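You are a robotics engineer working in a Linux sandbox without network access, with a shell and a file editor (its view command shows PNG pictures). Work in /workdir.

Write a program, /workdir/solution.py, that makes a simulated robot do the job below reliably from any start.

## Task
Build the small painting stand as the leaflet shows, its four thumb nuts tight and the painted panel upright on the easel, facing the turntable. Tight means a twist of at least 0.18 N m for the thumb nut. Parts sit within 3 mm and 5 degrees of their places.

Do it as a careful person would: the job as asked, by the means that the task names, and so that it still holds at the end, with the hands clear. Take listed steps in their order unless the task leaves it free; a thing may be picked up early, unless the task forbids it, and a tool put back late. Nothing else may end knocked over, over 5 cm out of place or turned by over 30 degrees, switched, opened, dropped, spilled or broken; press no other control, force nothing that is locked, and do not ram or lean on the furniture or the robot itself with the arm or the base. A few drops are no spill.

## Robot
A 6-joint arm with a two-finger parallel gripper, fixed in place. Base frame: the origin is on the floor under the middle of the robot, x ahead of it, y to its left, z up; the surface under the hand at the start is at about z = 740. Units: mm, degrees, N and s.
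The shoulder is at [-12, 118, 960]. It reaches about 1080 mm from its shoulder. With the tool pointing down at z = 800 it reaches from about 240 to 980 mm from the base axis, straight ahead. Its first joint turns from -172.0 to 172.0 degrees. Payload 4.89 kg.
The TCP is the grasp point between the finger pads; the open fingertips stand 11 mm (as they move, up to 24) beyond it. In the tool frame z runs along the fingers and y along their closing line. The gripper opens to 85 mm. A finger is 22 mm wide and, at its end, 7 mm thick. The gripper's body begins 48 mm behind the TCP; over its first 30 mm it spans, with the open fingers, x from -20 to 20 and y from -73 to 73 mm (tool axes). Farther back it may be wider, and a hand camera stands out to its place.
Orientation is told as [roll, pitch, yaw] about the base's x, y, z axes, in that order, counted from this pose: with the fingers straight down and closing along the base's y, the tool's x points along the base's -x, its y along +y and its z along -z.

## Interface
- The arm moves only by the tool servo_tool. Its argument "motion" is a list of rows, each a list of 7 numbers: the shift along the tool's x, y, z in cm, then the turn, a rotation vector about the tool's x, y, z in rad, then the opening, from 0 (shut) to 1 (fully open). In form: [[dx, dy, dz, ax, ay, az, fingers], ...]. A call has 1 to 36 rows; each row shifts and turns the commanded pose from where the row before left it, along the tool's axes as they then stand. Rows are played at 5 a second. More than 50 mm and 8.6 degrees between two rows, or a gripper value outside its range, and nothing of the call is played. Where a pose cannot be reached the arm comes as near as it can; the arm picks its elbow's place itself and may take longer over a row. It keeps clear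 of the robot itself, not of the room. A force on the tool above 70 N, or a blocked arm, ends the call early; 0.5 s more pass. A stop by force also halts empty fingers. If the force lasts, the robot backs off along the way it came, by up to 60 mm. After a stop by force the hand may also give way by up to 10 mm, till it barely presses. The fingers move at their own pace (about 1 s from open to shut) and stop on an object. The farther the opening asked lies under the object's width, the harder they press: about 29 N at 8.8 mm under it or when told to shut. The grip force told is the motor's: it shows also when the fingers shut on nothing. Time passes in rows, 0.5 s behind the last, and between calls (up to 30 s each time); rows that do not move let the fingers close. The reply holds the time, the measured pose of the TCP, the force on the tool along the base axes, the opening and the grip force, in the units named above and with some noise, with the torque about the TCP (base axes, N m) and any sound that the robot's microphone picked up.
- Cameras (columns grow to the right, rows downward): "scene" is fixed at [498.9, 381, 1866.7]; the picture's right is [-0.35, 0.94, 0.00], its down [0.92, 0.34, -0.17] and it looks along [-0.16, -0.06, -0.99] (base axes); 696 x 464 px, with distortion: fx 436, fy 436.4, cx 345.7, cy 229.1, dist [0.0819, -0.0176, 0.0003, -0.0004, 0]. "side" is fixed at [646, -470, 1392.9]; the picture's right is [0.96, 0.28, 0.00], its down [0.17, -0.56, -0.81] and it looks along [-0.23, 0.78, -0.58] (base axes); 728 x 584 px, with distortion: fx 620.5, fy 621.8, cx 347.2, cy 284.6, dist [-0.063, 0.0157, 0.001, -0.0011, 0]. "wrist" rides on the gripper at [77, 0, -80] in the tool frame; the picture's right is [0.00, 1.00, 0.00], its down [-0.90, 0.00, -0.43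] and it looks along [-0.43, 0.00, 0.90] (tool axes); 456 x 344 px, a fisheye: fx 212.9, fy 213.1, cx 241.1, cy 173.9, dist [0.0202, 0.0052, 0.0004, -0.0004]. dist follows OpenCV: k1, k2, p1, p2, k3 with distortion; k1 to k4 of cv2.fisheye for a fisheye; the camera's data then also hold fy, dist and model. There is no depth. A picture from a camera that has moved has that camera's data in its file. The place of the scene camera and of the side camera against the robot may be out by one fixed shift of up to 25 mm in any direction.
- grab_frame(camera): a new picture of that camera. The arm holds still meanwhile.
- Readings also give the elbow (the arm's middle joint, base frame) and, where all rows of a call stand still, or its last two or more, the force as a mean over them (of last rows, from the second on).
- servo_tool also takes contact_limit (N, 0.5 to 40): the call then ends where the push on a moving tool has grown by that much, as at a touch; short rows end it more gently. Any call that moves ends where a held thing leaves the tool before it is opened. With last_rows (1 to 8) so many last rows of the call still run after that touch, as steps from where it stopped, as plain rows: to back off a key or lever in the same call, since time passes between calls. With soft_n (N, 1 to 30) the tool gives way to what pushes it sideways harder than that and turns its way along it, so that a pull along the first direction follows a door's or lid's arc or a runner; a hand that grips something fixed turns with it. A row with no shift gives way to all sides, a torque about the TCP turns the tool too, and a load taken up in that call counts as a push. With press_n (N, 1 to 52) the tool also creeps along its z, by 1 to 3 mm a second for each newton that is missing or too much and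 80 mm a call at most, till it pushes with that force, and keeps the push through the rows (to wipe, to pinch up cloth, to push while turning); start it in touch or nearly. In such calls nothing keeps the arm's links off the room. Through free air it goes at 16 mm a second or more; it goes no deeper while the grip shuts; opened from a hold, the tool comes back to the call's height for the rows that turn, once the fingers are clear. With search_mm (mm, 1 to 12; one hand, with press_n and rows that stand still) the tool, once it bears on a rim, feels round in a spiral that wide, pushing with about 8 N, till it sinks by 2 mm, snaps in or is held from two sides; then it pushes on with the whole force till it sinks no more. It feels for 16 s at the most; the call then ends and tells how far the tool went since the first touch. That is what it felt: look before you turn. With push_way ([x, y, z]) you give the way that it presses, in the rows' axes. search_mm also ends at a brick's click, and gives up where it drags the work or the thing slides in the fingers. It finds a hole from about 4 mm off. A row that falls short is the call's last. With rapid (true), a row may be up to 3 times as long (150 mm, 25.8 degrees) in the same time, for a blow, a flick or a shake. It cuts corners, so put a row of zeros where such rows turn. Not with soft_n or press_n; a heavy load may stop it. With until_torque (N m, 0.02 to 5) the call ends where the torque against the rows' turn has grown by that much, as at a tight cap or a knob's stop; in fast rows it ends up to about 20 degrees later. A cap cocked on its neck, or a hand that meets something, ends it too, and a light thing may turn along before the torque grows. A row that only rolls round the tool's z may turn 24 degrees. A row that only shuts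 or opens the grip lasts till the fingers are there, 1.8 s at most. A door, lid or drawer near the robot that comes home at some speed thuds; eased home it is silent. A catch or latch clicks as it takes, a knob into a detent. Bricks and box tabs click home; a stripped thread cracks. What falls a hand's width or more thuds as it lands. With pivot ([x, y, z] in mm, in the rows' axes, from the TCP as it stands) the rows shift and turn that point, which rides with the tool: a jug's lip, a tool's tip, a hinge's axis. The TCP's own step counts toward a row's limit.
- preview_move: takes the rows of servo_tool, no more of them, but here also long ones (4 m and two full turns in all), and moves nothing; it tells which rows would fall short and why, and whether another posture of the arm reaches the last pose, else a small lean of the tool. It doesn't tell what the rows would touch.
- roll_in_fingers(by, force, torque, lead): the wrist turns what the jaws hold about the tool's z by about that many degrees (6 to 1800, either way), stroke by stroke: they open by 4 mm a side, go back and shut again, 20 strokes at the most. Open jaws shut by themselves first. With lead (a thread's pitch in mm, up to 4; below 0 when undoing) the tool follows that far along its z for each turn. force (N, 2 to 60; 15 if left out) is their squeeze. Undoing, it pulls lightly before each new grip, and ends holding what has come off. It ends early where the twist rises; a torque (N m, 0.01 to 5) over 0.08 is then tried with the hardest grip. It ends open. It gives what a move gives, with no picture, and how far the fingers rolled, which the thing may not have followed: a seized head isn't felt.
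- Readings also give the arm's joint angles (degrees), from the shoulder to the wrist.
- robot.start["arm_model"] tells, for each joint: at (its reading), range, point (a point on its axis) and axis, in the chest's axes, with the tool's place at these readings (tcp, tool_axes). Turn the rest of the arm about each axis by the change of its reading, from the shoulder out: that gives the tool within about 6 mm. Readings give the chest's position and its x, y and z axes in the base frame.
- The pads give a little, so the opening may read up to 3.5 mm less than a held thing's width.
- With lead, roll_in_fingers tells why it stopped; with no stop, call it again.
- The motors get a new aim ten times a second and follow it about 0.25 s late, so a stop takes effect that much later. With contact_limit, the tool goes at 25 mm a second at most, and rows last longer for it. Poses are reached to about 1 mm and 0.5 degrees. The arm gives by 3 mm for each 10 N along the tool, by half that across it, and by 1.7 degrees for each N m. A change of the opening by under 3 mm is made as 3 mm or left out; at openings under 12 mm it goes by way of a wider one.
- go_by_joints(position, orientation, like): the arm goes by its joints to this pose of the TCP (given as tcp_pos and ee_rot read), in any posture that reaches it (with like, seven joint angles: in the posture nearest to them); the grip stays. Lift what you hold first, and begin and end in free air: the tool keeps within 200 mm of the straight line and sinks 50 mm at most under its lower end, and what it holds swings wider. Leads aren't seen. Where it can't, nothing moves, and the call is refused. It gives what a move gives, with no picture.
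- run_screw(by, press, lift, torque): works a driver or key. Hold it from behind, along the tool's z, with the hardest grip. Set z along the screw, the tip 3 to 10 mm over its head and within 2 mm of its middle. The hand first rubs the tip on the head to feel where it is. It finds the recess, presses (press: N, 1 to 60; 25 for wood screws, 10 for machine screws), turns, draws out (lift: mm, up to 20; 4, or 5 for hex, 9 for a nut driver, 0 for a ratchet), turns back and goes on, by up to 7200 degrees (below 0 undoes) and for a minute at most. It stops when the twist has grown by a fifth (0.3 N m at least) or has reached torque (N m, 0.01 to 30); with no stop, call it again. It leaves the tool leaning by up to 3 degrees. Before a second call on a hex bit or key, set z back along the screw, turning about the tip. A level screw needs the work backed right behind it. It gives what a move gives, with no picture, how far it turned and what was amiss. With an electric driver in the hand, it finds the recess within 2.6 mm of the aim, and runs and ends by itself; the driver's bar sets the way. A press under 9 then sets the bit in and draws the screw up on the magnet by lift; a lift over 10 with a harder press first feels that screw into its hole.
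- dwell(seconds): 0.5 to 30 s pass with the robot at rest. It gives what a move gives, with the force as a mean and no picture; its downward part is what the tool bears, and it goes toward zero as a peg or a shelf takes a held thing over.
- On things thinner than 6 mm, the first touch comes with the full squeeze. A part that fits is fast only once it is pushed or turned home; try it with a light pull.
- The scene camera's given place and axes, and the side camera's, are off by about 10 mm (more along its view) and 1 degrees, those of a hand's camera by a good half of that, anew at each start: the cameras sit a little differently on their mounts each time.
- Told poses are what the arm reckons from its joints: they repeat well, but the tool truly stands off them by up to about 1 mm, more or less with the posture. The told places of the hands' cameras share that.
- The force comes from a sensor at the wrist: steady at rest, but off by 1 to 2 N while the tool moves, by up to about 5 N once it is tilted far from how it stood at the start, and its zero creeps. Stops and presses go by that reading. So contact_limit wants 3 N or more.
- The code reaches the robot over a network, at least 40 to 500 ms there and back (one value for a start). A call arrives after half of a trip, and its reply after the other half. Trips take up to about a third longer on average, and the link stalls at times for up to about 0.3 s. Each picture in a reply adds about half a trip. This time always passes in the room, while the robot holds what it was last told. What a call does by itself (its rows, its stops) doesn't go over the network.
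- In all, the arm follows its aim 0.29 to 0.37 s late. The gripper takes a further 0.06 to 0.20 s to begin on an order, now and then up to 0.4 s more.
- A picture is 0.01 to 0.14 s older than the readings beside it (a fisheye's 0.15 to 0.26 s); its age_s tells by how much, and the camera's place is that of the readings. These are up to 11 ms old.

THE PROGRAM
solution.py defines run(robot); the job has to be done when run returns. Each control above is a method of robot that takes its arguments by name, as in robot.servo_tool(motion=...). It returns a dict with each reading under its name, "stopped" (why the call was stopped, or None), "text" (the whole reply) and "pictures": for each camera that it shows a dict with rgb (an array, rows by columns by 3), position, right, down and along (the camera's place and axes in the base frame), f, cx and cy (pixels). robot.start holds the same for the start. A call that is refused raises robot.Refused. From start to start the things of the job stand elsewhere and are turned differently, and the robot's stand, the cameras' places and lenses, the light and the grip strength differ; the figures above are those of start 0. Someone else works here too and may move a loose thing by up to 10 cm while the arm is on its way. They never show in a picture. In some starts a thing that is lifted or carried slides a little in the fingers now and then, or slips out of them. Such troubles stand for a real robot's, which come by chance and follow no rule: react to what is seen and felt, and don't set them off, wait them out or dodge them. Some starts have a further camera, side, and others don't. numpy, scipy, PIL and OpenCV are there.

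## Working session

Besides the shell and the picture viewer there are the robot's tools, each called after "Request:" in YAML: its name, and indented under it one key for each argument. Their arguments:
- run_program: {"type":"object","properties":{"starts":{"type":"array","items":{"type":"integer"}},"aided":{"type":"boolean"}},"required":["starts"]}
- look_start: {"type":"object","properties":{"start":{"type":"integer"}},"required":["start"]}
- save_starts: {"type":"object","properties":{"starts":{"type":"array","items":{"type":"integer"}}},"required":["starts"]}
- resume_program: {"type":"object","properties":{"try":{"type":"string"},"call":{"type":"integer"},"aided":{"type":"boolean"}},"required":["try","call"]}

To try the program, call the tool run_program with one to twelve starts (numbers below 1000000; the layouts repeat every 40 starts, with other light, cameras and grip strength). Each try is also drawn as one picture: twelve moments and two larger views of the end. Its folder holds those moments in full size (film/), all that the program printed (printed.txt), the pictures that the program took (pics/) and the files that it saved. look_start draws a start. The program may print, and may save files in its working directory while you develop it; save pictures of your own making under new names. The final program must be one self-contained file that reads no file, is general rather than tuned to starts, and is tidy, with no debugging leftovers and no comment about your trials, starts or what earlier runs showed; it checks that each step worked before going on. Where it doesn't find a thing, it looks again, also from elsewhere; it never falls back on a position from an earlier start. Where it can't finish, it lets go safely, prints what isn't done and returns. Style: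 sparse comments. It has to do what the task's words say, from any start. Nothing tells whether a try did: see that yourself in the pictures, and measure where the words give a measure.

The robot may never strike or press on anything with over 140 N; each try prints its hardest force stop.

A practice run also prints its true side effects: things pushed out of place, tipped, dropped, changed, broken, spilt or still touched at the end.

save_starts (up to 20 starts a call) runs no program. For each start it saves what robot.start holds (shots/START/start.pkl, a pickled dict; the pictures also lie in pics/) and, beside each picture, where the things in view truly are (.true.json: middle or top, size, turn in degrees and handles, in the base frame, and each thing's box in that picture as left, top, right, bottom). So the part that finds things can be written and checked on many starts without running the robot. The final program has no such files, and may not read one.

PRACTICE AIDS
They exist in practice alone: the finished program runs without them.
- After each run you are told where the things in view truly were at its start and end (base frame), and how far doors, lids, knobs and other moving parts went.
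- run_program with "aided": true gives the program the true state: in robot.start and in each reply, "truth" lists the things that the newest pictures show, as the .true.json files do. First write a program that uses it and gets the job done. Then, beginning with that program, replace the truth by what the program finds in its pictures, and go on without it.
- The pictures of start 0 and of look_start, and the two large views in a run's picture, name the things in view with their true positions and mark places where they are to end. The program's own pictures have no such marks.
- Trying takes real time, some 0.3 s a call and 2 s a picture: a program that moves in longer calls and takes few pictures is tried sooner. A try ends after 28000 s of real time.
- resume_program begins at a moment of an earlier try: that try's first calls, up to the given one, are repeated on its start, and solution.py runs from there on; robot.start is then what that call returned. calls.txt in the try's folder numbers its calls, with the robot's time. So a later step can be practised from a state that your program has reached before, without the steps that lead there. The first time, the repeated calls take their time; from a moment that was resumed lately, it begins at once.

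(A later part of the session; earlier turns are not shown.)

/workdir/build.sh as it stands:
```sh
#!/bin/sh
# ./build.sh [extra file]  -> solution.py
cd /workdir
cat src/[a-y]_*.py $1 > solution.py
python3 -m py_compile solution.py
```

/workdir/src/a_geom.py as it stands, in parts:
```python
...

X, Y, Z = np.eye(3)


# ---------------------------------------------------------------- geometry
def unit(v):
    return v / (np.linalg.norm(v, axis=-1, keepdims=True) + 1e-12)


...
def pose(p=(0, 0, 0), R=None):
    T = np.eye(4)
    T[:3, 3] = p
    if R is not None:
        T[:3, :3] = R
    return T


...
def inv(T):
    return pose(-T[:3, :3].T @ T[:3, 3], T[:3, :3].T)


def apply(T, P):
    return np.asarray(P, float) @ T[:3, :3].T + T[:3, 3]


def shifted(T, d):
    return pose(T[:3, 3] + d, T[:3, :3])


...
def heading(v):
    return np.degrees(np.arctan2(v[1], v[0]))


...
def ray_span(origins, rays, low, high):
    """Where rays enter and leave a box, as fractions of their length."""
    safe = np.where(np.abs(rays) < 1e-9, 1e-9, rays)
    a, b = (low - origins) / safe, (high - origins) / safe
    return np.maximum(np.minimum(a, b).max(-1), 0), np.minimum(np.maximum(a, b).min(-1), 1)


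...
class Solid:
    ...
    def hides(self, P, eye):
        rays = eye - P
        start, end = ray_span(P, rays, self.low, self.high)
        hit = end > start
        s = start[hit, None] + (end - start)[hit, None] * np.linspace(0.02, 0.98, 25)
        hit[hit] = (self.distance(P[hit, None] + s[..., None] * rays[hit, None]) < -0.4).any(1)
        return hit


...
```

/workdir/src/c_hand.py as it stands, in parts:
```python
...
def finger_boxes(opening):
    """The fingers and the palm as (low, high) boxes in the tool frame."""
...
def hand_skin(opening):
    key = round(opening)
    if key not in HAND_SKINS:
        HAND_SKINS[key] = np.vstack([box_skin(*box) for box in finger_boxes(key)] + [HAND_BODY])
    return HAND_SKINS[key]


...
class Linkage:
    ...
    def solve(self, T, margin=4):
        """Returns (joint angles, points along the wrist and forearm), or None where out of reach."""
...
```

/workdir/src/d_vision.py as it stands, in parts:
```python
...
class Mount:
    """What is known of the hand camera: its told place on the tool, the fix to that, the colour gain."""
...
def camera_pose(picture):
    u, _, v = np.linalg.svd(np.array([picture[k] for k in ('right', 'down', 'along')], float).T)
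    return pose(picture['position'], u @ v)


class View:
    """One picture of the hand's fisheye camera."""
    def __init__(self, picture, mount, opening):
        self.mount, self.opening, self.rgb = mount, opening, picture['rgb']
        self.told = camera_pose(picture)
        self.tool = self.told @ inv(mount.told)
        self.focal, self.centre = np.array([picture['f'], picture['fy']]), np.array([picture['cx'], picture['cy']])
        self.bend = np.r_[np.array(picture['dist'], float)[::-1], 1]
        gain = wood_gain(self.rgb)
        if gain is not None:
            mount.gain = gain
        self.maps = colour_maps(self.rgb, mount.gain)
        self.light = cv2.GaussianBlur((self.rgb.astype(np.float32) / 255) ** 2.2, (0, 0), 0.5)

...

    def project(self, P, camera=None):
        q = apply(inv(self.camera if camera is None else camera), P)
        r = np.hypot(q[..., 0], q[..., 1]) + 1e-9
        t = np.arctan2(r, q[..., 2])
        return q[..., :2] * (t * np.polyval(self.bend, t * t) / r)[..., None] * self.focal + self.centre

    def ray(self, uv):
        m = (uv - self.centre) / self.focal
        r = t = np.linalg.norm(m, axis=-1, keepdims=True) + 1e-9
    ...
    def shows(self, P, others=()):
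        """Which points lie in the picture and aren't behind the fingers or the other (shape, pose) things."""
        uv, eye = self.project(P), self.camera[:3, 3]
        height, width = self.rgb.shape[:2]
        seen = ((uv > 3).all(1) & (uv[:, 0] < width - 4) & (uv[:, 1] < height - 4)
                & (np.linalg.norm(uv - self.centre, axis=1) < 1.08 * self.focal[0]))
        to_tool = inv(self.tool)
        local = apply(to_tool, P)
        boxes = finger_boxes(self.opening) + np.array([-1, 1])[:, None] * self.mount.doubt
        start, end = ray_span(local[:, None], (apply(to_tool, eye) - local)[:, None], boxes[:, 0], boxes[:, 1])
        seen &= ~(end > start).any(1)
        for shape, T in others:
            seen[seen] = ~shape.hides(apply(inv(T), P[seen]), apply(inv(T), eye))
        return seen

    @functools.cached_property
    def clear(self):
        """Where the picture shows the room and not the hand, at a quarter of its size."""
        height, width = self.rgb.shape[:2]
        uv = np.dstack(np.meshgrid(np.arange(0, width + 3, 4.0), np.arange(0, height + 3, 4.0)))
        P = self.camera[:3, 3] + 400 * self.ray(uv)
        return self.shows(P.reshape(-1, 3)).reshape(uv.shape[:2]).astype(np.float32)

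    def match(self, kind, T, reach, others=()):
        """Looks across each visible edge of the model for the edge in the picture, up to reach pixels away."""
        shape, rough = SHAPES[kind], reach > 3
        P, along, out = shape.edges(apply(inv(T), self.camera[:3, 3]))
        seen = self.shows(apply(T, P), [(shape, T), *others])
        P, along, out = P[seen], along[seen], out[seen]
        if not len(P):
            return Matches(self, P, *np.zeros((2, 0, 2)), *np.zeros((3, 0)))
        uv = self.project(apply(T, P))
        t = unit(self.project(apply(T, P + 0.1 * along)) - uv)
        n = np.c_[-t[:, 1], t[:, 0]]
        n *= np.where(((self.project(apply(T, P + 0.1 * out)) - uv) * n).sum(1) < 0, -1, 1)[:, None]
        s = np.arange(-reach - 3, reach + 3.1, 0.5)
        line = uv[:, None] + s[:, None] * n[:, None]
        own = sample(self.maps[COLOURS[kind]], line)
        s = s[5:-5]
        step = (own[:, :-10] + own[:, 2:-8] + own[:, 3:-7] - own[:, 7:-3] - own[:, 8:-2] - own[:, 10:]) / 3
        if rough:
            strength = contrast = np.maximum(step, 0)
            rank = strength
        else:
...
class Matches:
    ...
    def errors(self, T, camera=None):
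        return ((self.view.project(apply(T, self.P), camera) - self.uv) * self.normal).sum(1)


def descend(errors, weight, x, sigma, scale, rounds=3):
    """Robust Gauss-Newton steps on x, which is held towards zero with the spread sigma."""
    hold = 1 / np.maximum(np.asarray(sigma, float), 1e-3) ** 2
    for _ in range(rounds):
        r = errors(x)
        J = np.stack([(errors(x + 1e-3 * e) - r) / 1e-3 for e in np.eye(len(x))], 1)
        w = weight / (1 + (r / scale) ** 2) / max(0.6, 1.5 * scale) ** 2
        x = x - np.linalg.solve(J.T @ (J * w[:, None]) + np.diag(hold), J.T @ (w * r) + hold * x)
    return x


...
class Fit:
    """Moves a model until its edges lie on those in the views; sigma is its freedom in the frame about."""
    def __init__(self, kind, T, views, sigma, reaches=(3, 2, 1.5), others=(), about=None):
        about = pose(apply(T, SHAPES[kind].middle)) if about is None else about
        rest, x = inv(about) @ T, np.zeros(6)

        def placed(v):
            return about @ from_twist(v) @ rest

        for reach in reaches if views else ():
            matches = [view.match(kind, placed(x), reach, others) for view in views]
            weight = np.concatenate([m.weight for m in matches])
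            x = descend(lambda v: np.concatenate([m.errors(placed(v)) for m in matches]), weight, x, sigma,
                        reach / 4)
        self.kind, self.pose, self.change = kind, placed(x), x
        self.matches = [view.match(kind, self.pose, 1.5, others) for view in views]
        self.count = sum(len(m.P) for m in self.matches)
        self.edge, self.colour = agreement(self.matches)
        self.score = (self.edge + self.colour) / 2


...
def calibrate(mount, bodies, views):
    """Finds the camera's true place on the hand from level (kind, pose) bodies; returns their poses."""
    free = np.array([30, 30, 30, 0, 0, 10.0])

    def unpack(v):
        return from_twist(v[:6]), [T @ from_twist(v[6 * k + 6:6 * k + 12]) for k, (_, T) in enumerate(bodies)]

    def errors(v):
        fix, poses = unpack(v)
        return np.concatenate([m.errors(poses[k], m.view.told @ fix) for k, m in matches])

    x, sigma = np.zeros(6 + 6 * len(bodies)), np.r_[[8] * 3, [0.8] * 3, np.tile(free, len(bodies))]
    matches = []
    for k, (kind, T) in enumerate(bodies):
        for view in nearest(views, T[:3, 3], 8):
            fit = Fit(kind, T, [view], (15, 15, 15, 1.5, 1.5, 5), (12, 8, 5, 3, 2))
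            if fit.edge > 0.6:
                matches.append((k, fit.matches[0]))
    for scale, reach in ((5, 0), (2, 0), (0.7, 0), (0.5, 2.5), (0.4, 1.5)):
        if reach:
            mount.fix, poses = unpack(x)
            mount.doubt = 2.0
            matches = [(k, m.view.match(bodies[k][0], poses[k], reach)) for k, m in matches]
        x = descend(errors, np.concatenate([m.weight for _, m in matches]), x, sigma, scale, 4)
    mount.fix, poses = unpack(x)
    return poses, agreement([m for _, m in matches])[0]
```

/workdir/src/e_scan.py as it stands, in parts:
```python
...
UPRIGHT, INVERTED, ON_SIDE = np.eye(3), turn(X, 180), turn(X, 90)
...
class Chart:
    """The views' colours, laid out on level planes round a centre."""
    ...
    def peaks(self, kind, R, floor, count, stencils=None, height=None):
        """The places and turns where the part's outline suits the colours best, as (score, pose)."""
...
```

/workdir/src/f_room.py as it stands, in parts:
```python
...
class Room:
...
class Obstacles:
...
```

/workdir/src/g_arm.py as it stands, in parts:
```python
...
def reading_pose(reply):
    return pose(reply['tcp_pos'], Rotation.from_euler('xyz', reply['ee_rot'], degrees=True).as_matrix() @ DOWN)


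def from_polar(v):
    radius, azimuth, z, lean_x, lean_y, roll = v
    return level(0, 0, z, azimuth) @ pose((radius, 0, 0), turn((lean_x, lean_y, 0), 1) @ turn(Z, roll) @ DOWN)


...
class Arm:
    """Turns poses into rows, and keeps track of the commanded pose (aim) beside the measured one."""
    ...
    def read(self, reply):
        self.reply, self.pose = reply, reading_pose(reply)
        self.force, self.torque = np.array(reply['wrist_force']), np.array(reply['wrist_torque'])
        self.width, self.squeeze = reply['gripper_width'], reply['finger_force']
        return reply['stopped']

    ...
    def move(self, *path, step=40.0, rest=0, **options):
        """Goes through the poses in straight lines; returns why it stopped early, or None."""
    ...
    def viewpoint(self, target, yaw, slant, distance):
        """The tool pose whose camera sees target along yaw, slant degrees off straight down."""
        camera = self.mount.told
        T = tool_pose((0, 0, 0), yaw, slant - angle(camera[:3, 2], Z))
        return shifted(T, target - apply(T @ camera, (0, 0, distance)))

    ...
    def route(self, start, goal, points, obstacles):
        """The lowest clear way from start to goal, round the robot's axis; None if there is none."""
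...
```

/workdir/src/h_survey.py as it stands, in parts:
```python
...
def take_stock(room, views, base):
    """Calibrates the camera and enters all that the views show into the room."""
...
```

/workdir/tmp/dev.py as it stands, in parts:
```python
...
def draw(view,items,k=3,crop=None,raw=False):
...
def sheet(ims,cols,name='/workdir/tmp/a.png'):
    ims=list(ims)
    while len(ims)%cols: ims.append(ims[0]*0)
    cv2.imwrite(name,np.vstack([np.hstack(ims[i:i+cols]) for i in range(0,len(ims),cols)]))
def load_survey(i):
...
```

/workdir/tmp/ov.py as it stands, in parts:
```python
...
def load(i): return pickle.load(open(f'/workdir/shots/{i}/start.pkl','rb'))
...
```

View /workdir/start0/pics/000_scene.png

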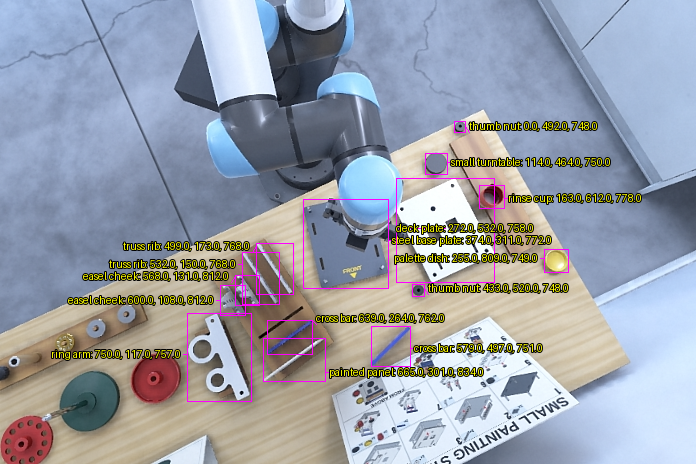

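View /workdir/start0/pics/000_side.png

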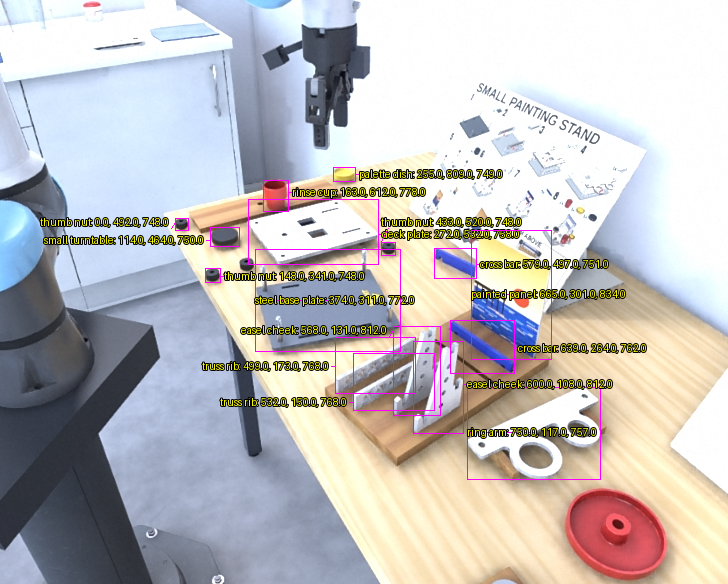

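```bash
cd /workdir && cat > tmp/exp5.py <<'EOF'
import pickle
def run(robot):
    a=Arm(robot); pics=[]
    def go(T):
        a.move(*a.route(a.aim,T,hand_skin(85),Obstacles([],900)),step=48,rest=2)
    def look():
        P=robot.grab_frame(camera='wrist')['pictures']['wrist']; pics.append(P); return View(P,a.mount,a.width)
    az=heading(a.pose[:3,3]); v=View(robot.start['pictures']['wrist'],a.mount,a.width)
    for d in (0,-30,30,None):
        fits=[Fit('base',T,[v],(15,15,15,1.5,1.5,5),(8,5,3,2)) for _,T in Chart([v],v.tool[:3,3],600,4.0).peaks('base',UPRIGHT,743,3)]
        f=max(fits,key=lambda f:f.edge*min(1,f.count/280))
        if f.edge*min(1,f.count/280)>0.8: break
        go(from_polar((640,az+d,1200,0,8,0))); v=look()
    base=f.pose[:3,3]; az=heading(base); pics.clear()
    for d in np.linspace(42,-48,8):
        go(shifted(from_polar((640,az+d+7,1050,0,0,90)),0)); look()
    for yaw,slant in ((70,55),(20,5),(-50,50),(-110,10),(-170,35)):
        T=a.viewpoint(base,az+yaw,slant,280/np.cos(np.radians(slant)))
        if a.route(a.aim,T,hand_skin(85),Obstacles([],900)): go(T); look()
        else: print('skip',yaw,slant)
    pickle.dump((pics,f.pose),open('survey.pkl','wb'))
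    print(a.reply['time'])
EOF
./build.sh tmp/exp5.py
cat > tmp/prof.py <<'EOF'
exec(open('/workdir/tmp/dev.py').read())
import cProfile,pstats
os.chdir('/workdir/tmp')
i=15
s=pickle.load(open(f'/workdir/shots/{i}/start.pkl','rb'))
pics,base=pickle.load(open(f'/workdir/runs/014_start{i}/survey.pkl','rb'))
m=Mount(inv(reading_pose(s))@camera_pose(s['pictures']['wrist'])); views=[View(p,m,85) for p in pics]
room=Room(740)
cProfile.run('take_stock(room,views,base)','/tmp/prof')
pstats.Stats('/tmp/prof').sort_stats('cumtime').print_stats(28)
EOF
python3 tmp/prof.py | cut -c1-130 | tail -36
```

```text
         4898626 function calls (4897995 primitive calls) in 62.363 seconds

   Ordered by: cumulative time
   List reduced from 332 to 28 due to restriction <28>

   ncalls  tottime  percall  cumtime  percall filename:lineno(function)
        1    0.000    0.000   62.363   62.363 {built-in method builtins.exec}
        1    0.004    0.004   62.363   62.363 <string>:1(<module>)
        1    0.004    0.004   62.360   62.360 lib:973(take_stock)
        5    0.004    0.001   42.027    8.405 lib:935(find_loose)
      123    0.056    0.000   39.272    0.319 lib:554(__init__)
      107    0.006    0.000   38.588    0.361 lib:890(fit_at)
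     2154    1.550    0.001   29.068    0.013 lib:487(match)
     3498    1.376    0.000   23.491    0.007 lib:464(shows)
       20    0.630    0.032   19.580    0.979 lib:652(peaks)
    51766    7.936    0.000   14.708    0.000 lib:451(project)
    34188    2.886    0.000   14.180    0.000 lib:141(hides)
      506    0.398    0.001   11.934    0.024 lib:531(descend)
        4    0.001    0.000   10.471    2.618 lib:894(find_flat)
      660   10.247    0.016   10.247    0.016 {filter2D}
    10521    0.189    0.000    9.610    0.001 lib:564(<lambda>)
       22    0.367    0.017    8.625    0.392 lib:630(layer)
    41675    0.407    0.000    8.411    0.000 lib:527(errors)
    37686    3.367    0.000    6.181    0.000 lib:97(ray_span)
   219758    4.662    0.000    4.662    0.000 {method 'reduce' of 'numpy.ufunc' objects}
   181699    4.509    0.000    4.649    0.000 lib:38(apply)
    34357    1.633    0.000    4.595    0.000 lib:118(distance)
    22016    1.143    0.000    4.195    0.000 lib:181(distance)
   127617    1.916    0.000    3.894    0.000 lib:34(inv)
        1    0.002    0.002    3.606    3.606 lib:578(calibrate)
        1    0.014    0.014    2.758    2.758 lib:906(add_backdrop)
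    37413    0.540    0.000    2.679    0.000 lib:558(placed)
   167185    0.982    0.000    2.670    0.000 lib:22(pose)
```

Request:
run_program:
  starts: [1,3,6,8,15,21,22,35]

```text
start 1: the program ran to its end; ended at 44 s after 26 calls; force stops 0; side effects: none; picture: runs/015_start1/film.png
truly, at the start (base frame, mm): steel base plate middle [348.0, 407.0, 772.0], turned 132.0 degrees; truss rib middle [448.0, 267.0, 768.0], turned -45.0 degrees; truss rib middle [476.0, 238.0, 768.0], turned -45.0 degrees; deck plate middle [233.0, 607.0, 758.0], turned -53.0 degrees; ring arm middle [627.0, 117.0, 757.0], turned -47.0 degrees; easel cheek middle [508.0, 214.0, 812.0], turned -45.0 degrees; easel cheek middle [537.0, 186.0, 812.0], turned -45.0 degrees; cross bar middle [602.0, 509.0, 751.0], turned 169.0 degrees; cross bar middle [506.0, 463.0, 751.0], turned 140.0 degrees; small turntable middle [133.0, 460.0, 750.0], turned -94.0 degrees; rinse cup middle [223.0, 907.0, 766.0], turned -149.0 degrees; palette dish middle [322.0, 792.0, 749.0], turned -114.0 degrees; painted panel middle [632.0, 366.0, 834.0], turned -45.0 degrees; thumb nut middle [78.0, 817.0, 753.0], turned 45.0 degrees; thumb nut middle [149.0, 776.0, 760.0], turned 95.0 degrees; thumb nut middle [75.0, 498.0, 748.0], turned 47.0 degrees
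truly, at the end (base frame, mm): steel base plate middle [348.0, 407.0, 772.0], turned 132.0 degrees; truss rib middle [448.0, 267.0, 768.0], turned -45.0 degrees; truss rib middle [476.0, 238.0, 768.0], turned -45.0 degrees; deck plate middle [233.0, 607.0, 758.0], turned -53.0 degrees; ring arm middle [627.0, 117.0, 757.0], turned -47.0 degrees; easel cheek middle [508.0, 214.0, 812.0], turned -45.0 degrees; easel cheek middle [537.0, 186.0, 812.0], turned -45.0 degrees; cross bar middle [602.0, 509.0, 751.0], turned 169.0 degrees; cross bar middle [506.0, 463.0, 751.0], turned 140.0 degrees; small turntable middle [133.0, 460.0, 750.0], turned -94.0 degrees; rinse cup middle [223.0, 907.0, 766.0], turned -149.0 degrees; palette dish middle [322.0, 792.0, 749.0], turned -114.0 degrees; painted panel middle [632.0, 366.0, 834.0], turned -45.0 degrees; thumb nut middle [78.0, 817.0, 753.0], turned 45.0 degrees; thumb nut middle [149.0, 776.0, 760.0], turned 95.0 degrees; thumb nut middle [75.0, 498.0, 748.0], turned 47.0 degrees
44.0

start 3: the program ran to its end; ended at 49 s after 26 calls; force stops 0; side effects: none; picture: runs/015_start3/film.png
truly, at the start (base frame, mm): steel base plate middle [348.0, 415.0, 772.0], turned -65.0 degrees; truss rib middle [389.0, 233.0, 768.0], turned -48.0 degrees; truss rib middle [415.0, 203.0, 768.0], turned -48.0 degrees; deck plate middle [195.0, 585.0, 758.0], turned -45.0 degrees; ring arm middle [600.0, 99.0, 757.0], turned -37.0 degrees; easel cheek middle [447.0, 178.0, 812.0], turned -48.0 degrees; easel cheek middle [473.0, 148.0, 812.0], turned -48.0 degrees; cross bar middle [598.0, 442.0, 751.0], turned 158.0 degrees; cross bar middle [544.0, 292.0, 762.0], turned -48.0 degrees; small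 turntable middle [277.0, 744.0, 750.0], turned -74.0 degrees; rinse cup middle [348.0, 693.0, 766.0], turned -126.0 degrees; palette dish middle [269.0, 871.0, 757.0], turned -18.0 degrees; painted panel middle [578.0, 323.0, 834.0], turned -48.0 degrees; thumb nut middle [52.0, 515.0, 748.0], turned -13.0 degrees; thumb nut middle [102.0, 742.0, 760.0], turned 143.0 degrees; thumb nut middle [192.0, 332.0, 748.0], turned 178.0 degrees
truly, at the end (base frame, mm): steel base plate middle [348.0, 415.0, 772.0], turned -65.0 degrees; truss rib middle [389.0, 233.0, 768.0], turned -48.0 degrees; truss rib middle [415.0, 203.0, 768.0], turned -48.0 degrees; deck plate middle [195.0, 585.0, 758.0], turned -45.0 degrees; ring arm middle [600.0, 99.0, 757.0], turned -37.0 degrees; easel cheek middle [447.0, 178.0, 812.0], turned -48.0 degrees; easel cheek middle [473.0, 148.0, 812.0], turned -48.0 degrees; cross bar middle [598.0, 442.0, 751.0], turned 158.0 degrees; cross bar middle [544.0, 292.0, 762.0], turned -48.0 degrees; small turntable middle [277.0, 744.0, 750.0], turned -74.0 degrees; rinse cup middle [348.0, 693.0, 766.0], turned -126.0 degrees; palette dish middle [269.0, 871.0, 757.0], turned -18.0 degrees; painted panel middle [578.0, 323.0, 834.0], turned -48.0 degrees; thumb nut middle [52.0, 515.0, 748.0], turned -13.0 degrees; thumb nut middle [102.0, 742.0, 760.0], turned 143.0 degrees; thumb nut middle [192.0, 332.0, 748.0], turned 178.0 degrees
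48.6

start 6: the program ran to its end; ended at 47 s after 26 calls; force stops 0; side effects: none; picture: runs/015_start6/film.png
truly, at the start (base frame, mm): steel base plate middle [409.0, 537.0, 772.0], turned 32.0 degrees; truss rib middle [392.0, 283.0, 768.0], turned -43.0 degrees; truss rib middle [422.0, 256.0, 768.0], turned -43.0 degrees; deck plate middle [184.0, 645.0, 758.0], turned -50.0 degrees; ring arm middle [645.0, 225.0, 757.0], turned -46.0 degrees; easel cheek middle [455.0, 233.0, 812.0], turned -43.0 degrees; easel cheek middle [484.0, 206.0, 812.0], turned -43.0 degrees; cross bar middle [644.0, 457.0, 751.0], turned -56.0 degrees; cross bar middle [542.0, 356.0, 762.0], turned -43.0 degrees; small turntable middle [212.0, 925.0, 750.0], turned 170.0 degrees; rinse cup middle [94.0, 791.0, 778.0], turned -123.0 degrees; palette dish middle [103.0, 489.0, 749.0], turned 70.0 degrees; painted panel middle [573.0, 390.0, 834.0], turned -43.0 degrees; thumb nut middle [-77.0, 715.0, 748.0], turned 81.0 degrees; thumb nut middle [84.0, 885.0, 752.0], turned -94.0 degrees; thumb nut middle [180.0, 424.0, 748.0], turned 35.0 degrees
truly, at the end (base frame, mm): steel base plate middle [409.0, 537.0, 772.0], turned 32.0 degrees; truss rib middle [392.0, 283.0, 768.0], turned -43.0 degrees; truss rib middle [422.0, 256.0, 768.0], turned -43.0 degrees; deck plate middle [184.0, 645.0, 758.0], turned -50.0 degrees; ring arm middle [645.0, 225.0, 757.0], turned -46.0 degrees; easel cheek middle [455.0, 233.0, 812.0], turned -43.0 degrees; easel cheek middle [484.0, 206.0, 812.0], turned -43.0 degrees; cross bar middle [644.0, 457.0, 751.0], turned -56.0 degrees; cross bar middle [542.0, 356.0, 762.0], turned -43.0 degrees; small turntable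 middle [212.0, 925.0, 750.0], turned 170.0 degrees; rinse cup middle [94.0, 791.0, 778.0], turned -123.0 degrees; palette dish middle [103.0, 489.0, 749.0], turned 70.0 degrees; painted panel middle [573.0, 390.0, 834.0], turned -43.0 degrees; thumb nut middle [-77.0, 715.0, 748.0], turned 81.0 degrees; thumb nut middle [84.0, 885.0, 752.0], turned -94.0 degrees; thumb nut middle [180.0, 424.0, 748.0], turned 35.0 degrees
46.3

start 8: the program ran to its end; ended at 51 s after 26 calls; force stops 0; side effects: none; picture: runs/015_start8/film.png
truly, at the start (base frame, mm): steel base plate middle [342.0, 418.0, 772.0], turned 175.0 degrees; truss rib middle [371.0, 178.0, 768.0], turned -45.0 degrees; truss rib middle [399.0, 150.0, 768.0], turned -45.0 degrees; deck plate middle [153.0, 571.0, 758.0], turned -50.0 degrees; ring arm middle [630.0, 134.0, 757.0], turned -43.0 degrees; easel cheek middle [431.0, 126.0, 812.0], turned -45.0 degrees; easel cheek middle [459.0, 97.0, 812.0], turned -45.0 degrees; cross bar middle [319.0, 178.0, 743.0], turned -134.0 degrees; cross bar middle [551.0, 450.0, 751.0], turned 121.0 degrees; small turntable middle [18.0, 651.0, 754.0], turned -45.0 degrees; rinse cup middle [250.0, 710.0, 766.0], turned 127.0 degrees; palette dish middle [81.0, 795.0, 752.0], turned 81.0 degrees; painted panel middle [555.0, 277.0, 834.0], turned -45.0 degrees; thumb nut middle [120.0, 323.0, 748.0], turned -70.0 degrees; thumb nut middle [-47.0, 684.0, 748.0], turned 91.0 degrees; thumb nut middle [17.0, 420.0, 748.0], turned -155.0 degrees
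truly, at the end (base frame, mm): steel base plate middle [342.0, 418.0, 772.0], turned 175.0 degrees; truss rib middle [371.0, 178.0, 768.0], turned -45.0 degrees; truss rib middle [399.0, 150.0, 768.0], turned -45.0 degrees; deck plate middle [153.0, 571.0, 758.0], turned -50.0 degrees; ring arm middle [630.0, 134.0, 757.0], turned -43.0 degrees; easel cheek middle [431.0, 126.0, 812.0], turned -45.0 degrees; easel cheek middle [459.0, 97.0, 812.0], turned -45.0 degrees; cross bar middle [319.0, 178.0, 743.0], turned -134.0 degrees; cross bar middle [551.0, 450.0, 751.0], turned 121.0 degrees; small turntable middle [18.0, 651.0, 754.0], turned -45.0 degrees; rinse cup middle [250.0, 710.0, 766.0], turned 127.0 degrees; palette dish middle [81.0, 795.0, 752.0], turned 81.0 degrees; painted panel middle [555.0, 277.0, 834.0], turned -45.0 degrees; thumb nut middle [120.0, 323.0, 748.0], turned -70.0 degrees; thumb nut middle [-47.0, 684.0, 748.0], turned 91.0 degrees; thumb nut middle [17.0, 420.0, 748.0], turned -155.0 degrees
50.9

start 15: the program ran to its end; ended at 41 s after 26 calls; force stops 0; side effects: none; picture: runs/015_start15/film.png
truly, at the start (base frame, mm): steel base plate middle [595.0, 41.0, 772.0], turned -163.0 degrees; truss rib middle [385.0, -133.0, 768.0], turned -90.0 degrees; truss rib middle [386.0, -173.0, 768.0], turned -90.0 degrees; deck plate middle [496.0, 298.0, 758.0], turned -88.0 degrees; ring arm middle [504.0, -346.0, 757.0], turned -86.0 degrees; easel cheek middle [392.0, -213.0, 812.0], turned -90.0 degrees; easel cheek middle [392.0, -253.0, 812.0], turned -90.0 degrees; cross bar middle [380.0, -71.0, 751.0], turned 31.0 degrees; cross bar middle [658.0, -276.0, 751.0], turned 102.0 degrees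; small turntable middle [457.0, 461.0, 754.0], turned -94.0 degrees; rinse cup middle [626.0, 450.0, 778.0], turned -97.0 degrees; palette dish middle [699.0, 277.0, 749.0], turned -120.0 degrees; painted panel middle [586.0, -192.0, 834.0], turned -90.0 degrees; thumb nut middle [356.0, 171.0, 748.0], turned -139.0 degrees; thumb nut middle [644.0, 359.0, 748.0], turned 105.0 degrees; thumb nut middle [286.0, 479.0, 753.0], turned 93.0 degrees
truly, at the end (base frame, mm): steel base plate middle [595.0, 41.0, 772.0], turned -163.0 degrees; truss rib middle [385.0, -133.0, 768.0], turned -90.0 degrees; truss rib middle [386.0, -173.0, 768.0], turned -90.0 degrees; deck plate middle [496.0, 298.0, 758.0], turned -88.0 degrees; ring arm middle [504.0, -346.0, 757.0], turned -86.0 degrees; easel cheek middle [392.0, -213.0, 812.0], turned -90.0 degrees; easel cheek middle [392.0, -253.0, 812.0], turned -90.0 degrees; cross bar middle [380.0, -71.0, 751.0], turned 31.0 degrees; cross bar middle [658.0, -276.0, 751.0], turned 102.0 degrees; small turntable middle [457.0, 461.0, 754.0], turned -94.0 degrees; rinse cup middle [626.0, 450.0, 778.0], turned -97.0 degrees; palette dish middle [699.0, 277.0, 749.0], turned -120.0 degrees; painted panel middle [586.0, -192.0, 834.0], turned -90.0 degrees; thumb nut middle [356.0, 171.0, 748.0], turned -139.0 degrees; thumb nut middle [644.0, 359.0, 748.0], turned 105.0 degrees; thumb nut middle [286.0, 479.0, 753.0], turned 93.0 degrees
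40.6

start 21: the program ran to its end; ended at 40 s after 26 calls; force stops 0; side effects: none; picture: runs/015_start21/film.png
truly, at the start (base frame, mm): steel base plate middle [506.0, 508.0, 772.0], turned 69.0 degrees; truss rib middle [513.0, 261.0, 768.0], turned -44.0 degrees; truss rib middle [542.0, 233.0, 768.0], turned -44.0 degrees; deck plate middle [296.0, 631.0, 758.0], turned -45.0 degrees; ring arm middle [781.0, 196.0, 757.0], turned -43.0 degrees; easel cheek middle [575.0, 210.0, 812.0], turned -44.0 degrees; easel cheek middle [604.0, 182.0, 812.0], turned -44.0 degrees; cross bar middle [707.0, 397.0, 751.0], turned -44.0 degrees; cross bar middle [663.0, 331.0, 762.0], turned -44.0 degrees; small turntable middle [141.0, 707.0, 754.0], turned -50.0 degrees; rinse cup middle [274.0, 870.0, 766.0], turned 75.0 degrees; palette dish middle [362.0, 837.0, 749.0], turned 42.0 degrees; painted panel middle [695.0, 364.0, 834.0], turned -44.0 degrees; thumb nut middle [92.0, 623.0, 760.0], turned -26.0 degrees; thumb nut middle [60.0, 563.0, 748.0], turned -176.0 degrees; thumb nut middle [183.0, 767.0, 760.0], turned 92.0 degrees
truly, at the end (base frame, mm): steel base plate middle [506.0, 508.0, 772.0], turned 69.0 degrees; truss rib middle [513.0, 261.0, 768.0], turned -44.0 degrees; truss rib middle [542.0, 233.0, 768.0], turned -44.0 degrees; deck plate middle [296.0, 631.0, 758.0], turned -45.0 degrees; ring arm middle [781.0, 196.0, 757.0], turned -43.0 degrees; easel cheek middle [575.0, 210.0, 812.0], turned -44.0 degrees; easel cheek middle [604.0, 182.0, 812.0], turned -44.0 degrees; cross bar middle [707.0, 397.0, 751.0], turned -44.0 degrees; cross bar middle [663.0, 331.0, 762.0], turned -44.0 degrees; small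 turntable middle [141.0, 707.0, 754.0], turned -50.0 degrees; rinse cup middle [274.0, 870.0, 766.0], turned 75.0 degrees; palette dish middle [362.0, 837.0, 749.0], turned 42.0 degrees; painted panel middle [695.0, 364.0, 834.0], turned -44.0 degrees; thumb nut middle [92.0, 623.0, 760.0], turned -26.0 degrees; thumb nut middle [60.0, 563.0, 748.0], turned -176.0 degrees; thumb nut middle [183.0, 767.0, 760.0], turned 92.0 degrees
40.0

start 22: the program ran to its end; ended at 46 s after 28 calls; force stops 0; side effects: none; picture: runs/015_start22/film.png
truly, at the start (base frame, mm): steel base plate middle [731.0, 80.0, 772.0], turned -92.0 degrees; truss rib middle [657.0, -138.0, 768.0], turned -89.0 degrees; truss rib middle [658.0, -178.0, 768.0], turned -89.0 degrees; deck plate middle [753.0, 284.0, 758.0], turned -89.0 degrees; ring arm middle [751.0, -357.0, 757.0], turned -92.0 degrees; easel cheek middle [664.0, -218.0, 812.0], turned -89.0 degrees; easel cheek middle [665.0, -258.0, 812.0], turned -89.0 degrees; cross bar middle [931.0, -132.0, 751.0], turned 99.0 degrees; cross bar middle [823.0, -43.0, 751.0], turned 174.0 degrees; small turntable middle [558.0, 195.0, 750.0], turned -127.0 degrees; rinse cup middle [952.0, 426.0, 764.0], turned 89.0 degrees; palette dish middle [949.0, 236.0, 749.0], turned 147.0 degrees; painted panel middle [859.0, -196.0, 834.0], turned -89.0 degrees; thumb nut middle [554.0, 329.0, 748.0], turned -142.0 degrees; thumb nut middle [910.0, 331.0, 748.0], turned -127.0 degrees; thumb nut middle [716.0, 507.0, 748.0], turned 106.0 degrees
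truly, at the end (base frame, mm): steel base plate middle [731.0, 80.0, 772.0], turned -92.0 degrees; truss rib middle [657.0, -138.0, 768.0], turned -89.0 degrees; truss rib middle [658.0, -178.0, 768.0], turned -89.0 degrees; deck plate middle [753.0, 284.0, 758.0], turned -89.0 degrees; ring arm middle [751.0, -357.0, 757.0], turned -92.0 degrees; easel cheek middle [664.0, -218.0, 812.0], turned -89.0 degrees; easel cheek middle [665.0, -258.0, 812.0], turned -89.0 degrees; cross bar middle [931.0, -132.0, 751.0], turned 99.0 degrees; cross bar middle [823.0, -43.0, 751.0], turned 174.0 degrees; small turntable middle [558.0, 195.0, 750.0], turned -127.0 degrees; rinse cup middle [952.0, 426.0, 764.0], turned 89.0 degrees; palette dish middle [949.0, 236.0, 749.0], turned 147.0 degrees; painted panel middle [859.0, -196.0, 834.0], turned -89.0 degrees; thumb nut middle [554.0, 329.0, 748.0], turned -142.0 degrees; thumb nut middle [910.0, 331.0, 748.0], turned -127.0 degrees; thumb nut middle [716.0, 507.0, 748.0], turned 106.0 degrees
46.0

start 35: the program ran to its end; ended at 44 s after 28 calls; force stops 0; side effects: none; picture: runs/015_start35/film.png
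truly, at the start (base frame, mm): steel base plate middle [508.0, 484.0, 772.0], turned 30.0 degrees; truss rib middle [489.0, 225.0, 768.0], turned -46.0 degrees; truss rib middle [517.0, 196.0, 768.0], turned -46.0 degrees; deck plate middle [253.0, 569.0, 758.0], turned -44.0 degrees; ring arm middle [692.0, 121.0, 757.0], turned -51.0 degrees; easel cheek middle [549.0, 172.0, 812.0], turned -46.0 degrees; easel cheek middle [577.0, 143.0, 812.0], turned -46.0 degrees; cross bar middle [764.0, 337.0, 751.0], turned -93.0 degrees; cross bar middle [416.0, 349.0, 751.0], turned -47.0 degrees; small turntable middle [247.0, 361.0, 750.0], turned 50.0 degrees; rinse cup middle [337.0, 831.0, 764.0], turned -96.0 degrees; palette dish middle [204.0, 837.0, 761.0], turned 98.0 degrees; painted panel middle [675.0, 322.0, 834.0], turned -46.0 degrees; thumb nut middle [128.0, 733.0, 760.0], turned -106.0 degrees; thumb nut middle [99.0, 640.0, 760.0], turned -72.0 degrees; thumb nut middle [182.0, 674.0, 753.0], turned 63.0 degrees
truly, at the end (base frame, mm): steel base plate middle [508.0, 484.0, 772.0], turned 30.0 degrees; truss rib middle [489.0, 225.0, 768.0], turned -46.0 degrees; truss rib middle [517.0, 196.0, 768.0], turned -46.0 degrees; deck plate middle [253.0, 569.0, 758.0], turned -44.0 degrees; ring arm middle [692.0, 121.0, 757.0], turned -51.0 degrees; easel cheek middle [549.0, 172.0, 812.0], turned -46.0 degrees; easel cheek middle [577.0, 143.0, 812.0], turned -46.0 degrees; cross bar middle [764.0, 337.0, 751.0], turned -93.0 degrees; cross bar middle [416.0, 349.0, 751.0], turned -47.0 degrees; small turntable middle [247.0, 361.0, 750.0], turned 50.0 degrees; rinse cup middle [337.0, 831.0, 764.0], turned -96.0 degrees; palette dish middle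 [204.0, 837.0, 761.0], turned 98.0 degrees; painted panel middle [675.0, 322.0, 834.0], turned -46.0 degrees; thumb nut middle [128.0, 733.0, 760.0], turned -106.0 degrees; thumb nut middle [99.0, 640.0, 760.0], turned -72.0 degrees; thumb nut middle [182.0, 674.0, 753.0], turned 63.0 degrees
44.2
```

```bash
cd /workdir && python3 - <<'EOF'
import re
def sub(f,a,b):
    s=open(f).read(); assert a in s,(f,a[:60]); open(f,'w').write(s.replace(a,b,1))
f='src/d_vision.py'
sub(f,"""    def project(self, P, camera=None):
        q = apply(inv(self.camera if camera is None else camera), P)
        r = np.hypot(q[..., 0], q[..., 1]) + 1e-9
        t = np.arctan2(r, q[..., 2])
        return q[..., :2] * (t * np.polyval(self.bend, t * t) / r)[..., None] * self.focal + self.centre
""","""    def project(self, P, camera=None):
        camera = self.camera if camera is None else camera
        x, y, z = np.tensordot(camera[:3, :3].T, P - camera[:3, 3], (1, -1))
        r = np.sqrt(x * x + y * y) + 1e-9
        t = np.arctan2(r, z)
        scale = t * np.polyval(self.bend, t * t) / r
        return np.stack([x * scale * self.focal[0] + self.centre[0], y * scale * self.focal[1] + self.centre[1]], -1)
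""")
sub(f,"""        to_tool = inv(self.tool)
        local = apply(to_tool, P)
        boxes = finger_boxes(self.opening) + np.array([-1, 1])[:, None] * self.mount.doubt
        start, end = ray_span(local[:, None], (apply(to_tool, eye) - local)[:, None], boxes[:, 0], boxes[:, 1])
        seen &= ~(end > start).any(1)
        for shape, T in others:
            seen[seen] = ~shape.hides(apply(inv(T), P[seen]), apply(inv(T), eye))
        return seen
""","""        if not seen.any():
            return seen
        local, lens = apply(inv(self.tool), P), apply(inv(self.tool), eye)
        behind = seen & (local[:, 0] - lens[0] < (20 - lens[0]) / (35 - lens[2]) * (local[:, 2] - lens[2]))
        if behind.any():
            low, high = self.fingers[:, 0] - self.mount.doubt, self.fingers[:, 1] + self.mount.doubt
            start, end = ray_span(local[behind, None], lens - local[behind, None], low, high)
            seen[behind] = ~(end > start).any(1)
        middle = P.mean(0)
        ray, spread = middle - eye, np.linalg.norm(P - middle, axis=1).max()
        for shape, T in others:
            offset = T[:3, :3] @ shape.middle + T[:3, 3] - eye
            offset -= ray * min(1, max(0, offset @ ray / (ray @ ray)))
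            if offset @ offset < (spread + shape.radius) ** 2 and seen.any():
                seen[seen] = ~shape.hides(apply(inv(T), P[seen]), apply(inv(T), eye))
        return seen
""")
sub(f,"self.mount, self.opening, self.rgb = mount, opening, picture['rgb']","self.mount, self.fingers, self.rgb = mount, finger_boxes(opening), picture['rgb']")
sub(f,"""        uv = self.project(apply(T, P))
        t = unit(self.project(apply(T, P + 0.1 * along)) - uv)
        n = np.c_[-t[:, 1], t[:, 0]]
        n *= np.where(((self.project(apply(T, P + 0.1 * out)) - uv) * n).sum(1) < 0, -1, 1)[:, None]
""","""        uv, ahead, aside = self.project(apply(T, [P, P + 0.1 * along, P + 0.1 * out]))
        t = unit(ahead - uv)
        n = t[:, ::-1] * (-1, 1)
        n *= np.where(((aside - uv) * n).sum(1) < 0, -1, 1)[:, None]
""")
sub(f,"""        return ((self.view.project(apply(T, self.P), camera) - self.uv) * self.normal).sum(1)


def descend(errors, weight, x, sigma, scale, rounds=3):
    \"\"\"Robust Gauss-Newton steps on x, which is held towards zero with the spread sigma.\"\"\"
    hold = 1 / np.maximum(np.asarray(sigma, float), 1e-3) ** 2
    for _ in range(rounds):
        r = errors(x)
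        J = np.stack([(errors(x + 1e-3 * e) - r) / 1e-3 for e in np.eye(len(x))], 1)
        w = weight / (1 + (r / scale) ** 2) / max(0.6, 1.5 * scale) ** 2
        x = x - np.linalg.solve(J.T @ (J * w[:, None]) + np.diag(hold), J.T @ (w * r) + hold * x)
    return x
""","""        return ((self.view.project(apply(T, self.P), camera) - self.uv) * self.normal).sum(-1)


def nudged(x):
    return x + 1e-3 * np.eye(len(x) + 1, len(x), -1)


def descend(errors, weight, x, sigma, scale):
    \"\"\"A robust Gauss-Newton step from the errors at nudged(x); x is held towards zero with the spread sigma.\"\"\"
    hold = 1 / np.maximum(np.asarray(sigma, float), 1e-3) ** 2
    J, step = (errors[1:] - errors[0]).T / 1e-3, np.zeros(len(x))
    for _ in range(4):
        w = weight / (1 + ((errors[0] + J @ step) / scale) ** 2) / max(0.6, 1.5 * scale) ** 2
        step = -np.linalg.solve(J.T @ (J * w[:, None]) + np.diag(hold), J.T @ (w * errors[0]) + hold * x)
    return x + step
""")
sub(f,"""            weight = np.concatenate([m.weight for m in matches])
            x = descend(lambda v: np.concatenate([m.errors(placed(v)) for m in matches]), weight, x, sigma,
                        reach / 4)
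""","""            poses = np.array([placed(v) for v in nudged(x)])
            x = descend(np.hstack([m.errors(poses) for m in matches]), np.hstack([m.weight for m in matches]), x,
                        sigma, reach / 4)
""")
sub(f,"""        x = descend(errors, np.concatenate([m.weight for _, m in matches]), x, sigma, scale, 4)
""","""        x = descend(np.array([errors(v) for v in nudged(x)]), np.hstack([m.weight for _, m in matches]), x, sigma,
                    scale)
""")
f='src/a_geom.py'
sub(f,"""    T = np.eye(4)
    T[:3, 3] = p""","""    T = SAME.copy()
    T[:3, 3] = p""")
sub(f,"X, Y, Z = np.eye(3)\n","X, Y, Z = np.eye(3)\nSAME = np.eye(4)\n")
sub(f,"return np.asarray(P, float) @ T[:3, :3].T + T[:3, 3]","return np.asarray(P, float) @ T[..., :3, :3].swapaxes(-1, -2) + (T[:, None, :3, 3] if T.ndim > 2 else T[:3, 3])")
sub(f,"""        hit = end > start
        s = start""","""        hit = end > start
        if not hit.any():
            return hit
        s = start""")
sub(f,"np.linspace(0.02, 0.98, 25)","np.arange(0.02, 1, 0.04)")
sub(f,"""    return np.maximum(np.minimum(a, b).max(-1), 0), np.minimum(np.maximum(a, b).min(-1), 1)""",
"""    enter, leave = np.moveaxis(np.minimum(a, b), -1, 0), np.moveaxis(np.maximum(a, b), -1, 0)
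    return functools.reduce(np.maximum, enter, 0), functools.reduce(np.minimum, leave, 1)""")
EOF
python3 tmp/prof.py | cut -c1-130 | tail -32 | head -24; env | grep -i -E "thread|blas"
```

```text
   ncalls  tottime  percall  cumtime  percall filename:lineno(function)
        1    0.000    0.000   31.266   31.266 {built-in method builtins.exec}
        1    0.002    0.002   31.265   31.265 <string>:1(<module>)
        1    0.003    0.003   31.263   31.263 lib:991(take_stock)
        5    0.003    0.001   20.942    4.188 lib:953(find_loose)
       20    0.577    0.029   15.457    0.773 lib:670(peaks)
      107    0.005    0.000   14.026    0.131 lib:908(fit_at)
      123    0.062    0.001   13.961    0.114 lib:571(__init__)
     2154    1.323    0.001   12.667    0.006 lib:501(match)
      660    9.619    0.015    9.619    0.015 {filter2D}
     3498    1.455    0.000    7.980    0.002 lib:470(shows)
        4    0.001    0.000    6.059    1.515 lib:912(find_flat)
     9040    3.189    0.000    5.670    0.001 lib:455(project)
       22    0.251    0.011    5.186    0.236 lib:648(layer)
     7059    0.758    0.000    3.917    0.001 lib:143(hides)
     7592    0.047    0.000    1.823    0.000 lib:419(sample)
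        1    0.014    0.014    1.700    1.700 lib:924(add_backdrop)
     2732    0.579    0.000    1.616    0.001 lib:120(distance)
     7592    1.608    0.000    1.608    0.000 {remap}
     8383    0.653    0.000    1.486    0.000 lib:98(ray_span)
     1749    0.327    0.000    1.427    0.001 lib:185(distance)
    70745    1.329    0.000    1.329    0.000 {method 'reduce' of 'numpy.ufunc' objects}
        1    0.001    0.001    1.314    1.314 lib:595(calibrate)
```

```bash
cd /workdir && sed -i 's/014_start/015_start/' tmp/t4.py tmp/dev.py && sed -i 's/^X, Y, Z = np.eye(3)/cv2.setNumThreads(1)\nX, Y, Z = np.eye(3)/' src/a_geom.py && rm -f tmp/log.txt && (python3 tmp/t4.py 1 3 6 8 > tmp/o1.txt & python3 tmp/t4.py 15 21 22 35 > tmp/o2.txt; wait; cat tmp/o1.txt tmp/o2.txt)
```

```text
1 43s table 740.3 nuts 4 leaf [[1028.0, 112.0, -45.0], [533.0, 687.0, -46.0], [1001.0, 540.0, -42.0], [777.0, 776.0, -45.0]] | dish[2. 3. 5.] tilt 175/0 dyaw 113 ; nut[-2.  2. -0.] tilt 86/0 dyaw -12
3 39s table 740.1 nuts 4 leaf [[469.0, 677.0, -48.0], [992.0, 76.0, -45.0], [739.0, 737.0, -45.0]] | dish[  9. -18.  20.] tilt 88/32 dyaw -117
6 41s table 740.5 nuts 4 leaf [[994.0, 146.0, -45.0], [581.0, 631.0, -41.0], [775.0, 778.0, -45.0]] | nut[160. 171.   4.] tilt 6/0 dyaw -81 ; nut[-1.  1.  0.] tilt 6/47 dyaw 94
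8 45s table 739.9 nuts 4 leaf [[957.0, 39.0, -45.0], [493.0, 598.0, -45.0], [704.0, 703.0, -45.0]] | 
15 42s table 738.9 nuts 4 leaf [[766.0, 97.0, -91.0], [991.0, 3.0, -90.0]] | dish[-1. -0.  4.] tilt 174/0 dyaw 119
21 40s table 741.0 nuts 4 leaf [[1099.0, 113.0, -45.0], [579.0, 664.0, -39.0], [807.0, 811.0, -45.0]] | bar[-5. -3.  9.] tilt 90/0 dyaw 180
22 40s table 738.5 nuts 4 leaf [[1022.0, 186.0, -89.0], [1247.0, -8.0, -90.0]] | 
35 46s table 739.3 nuts 4 leaf [[1059.0, 78.0, -45.0], [584.0, 623.0, -51.0], [767.0, 775.0, -45.0]] | dish[-8. -8.  2.] tilt 91/0 dyaw 32 ; nut[ 0.  4. -2.] tilt 86/0 dyaw 55 ; nut[ 0.  0. -1.] tilt 2/90 dyaw -63
```

```bash
cd /workdir && cat > tmp/v1.py <<'EOF'
exec(open('/workdir/tmp/dev.py').read())
ims=[]
for i,ks in ((22,(3,4)),(6,(0,1))):
    s,views,base,items=load_survey(i)
    for k in ks: ims.append(draw(views[k],[it for it in items if it[0]!='wall'],k=2)[:600,:])
sheet(ims,2)
EOF
python3 tmp/v1.py; grep -A22 "START 6" tmp/log.txt | grep nut
```

```text
(no output)
```

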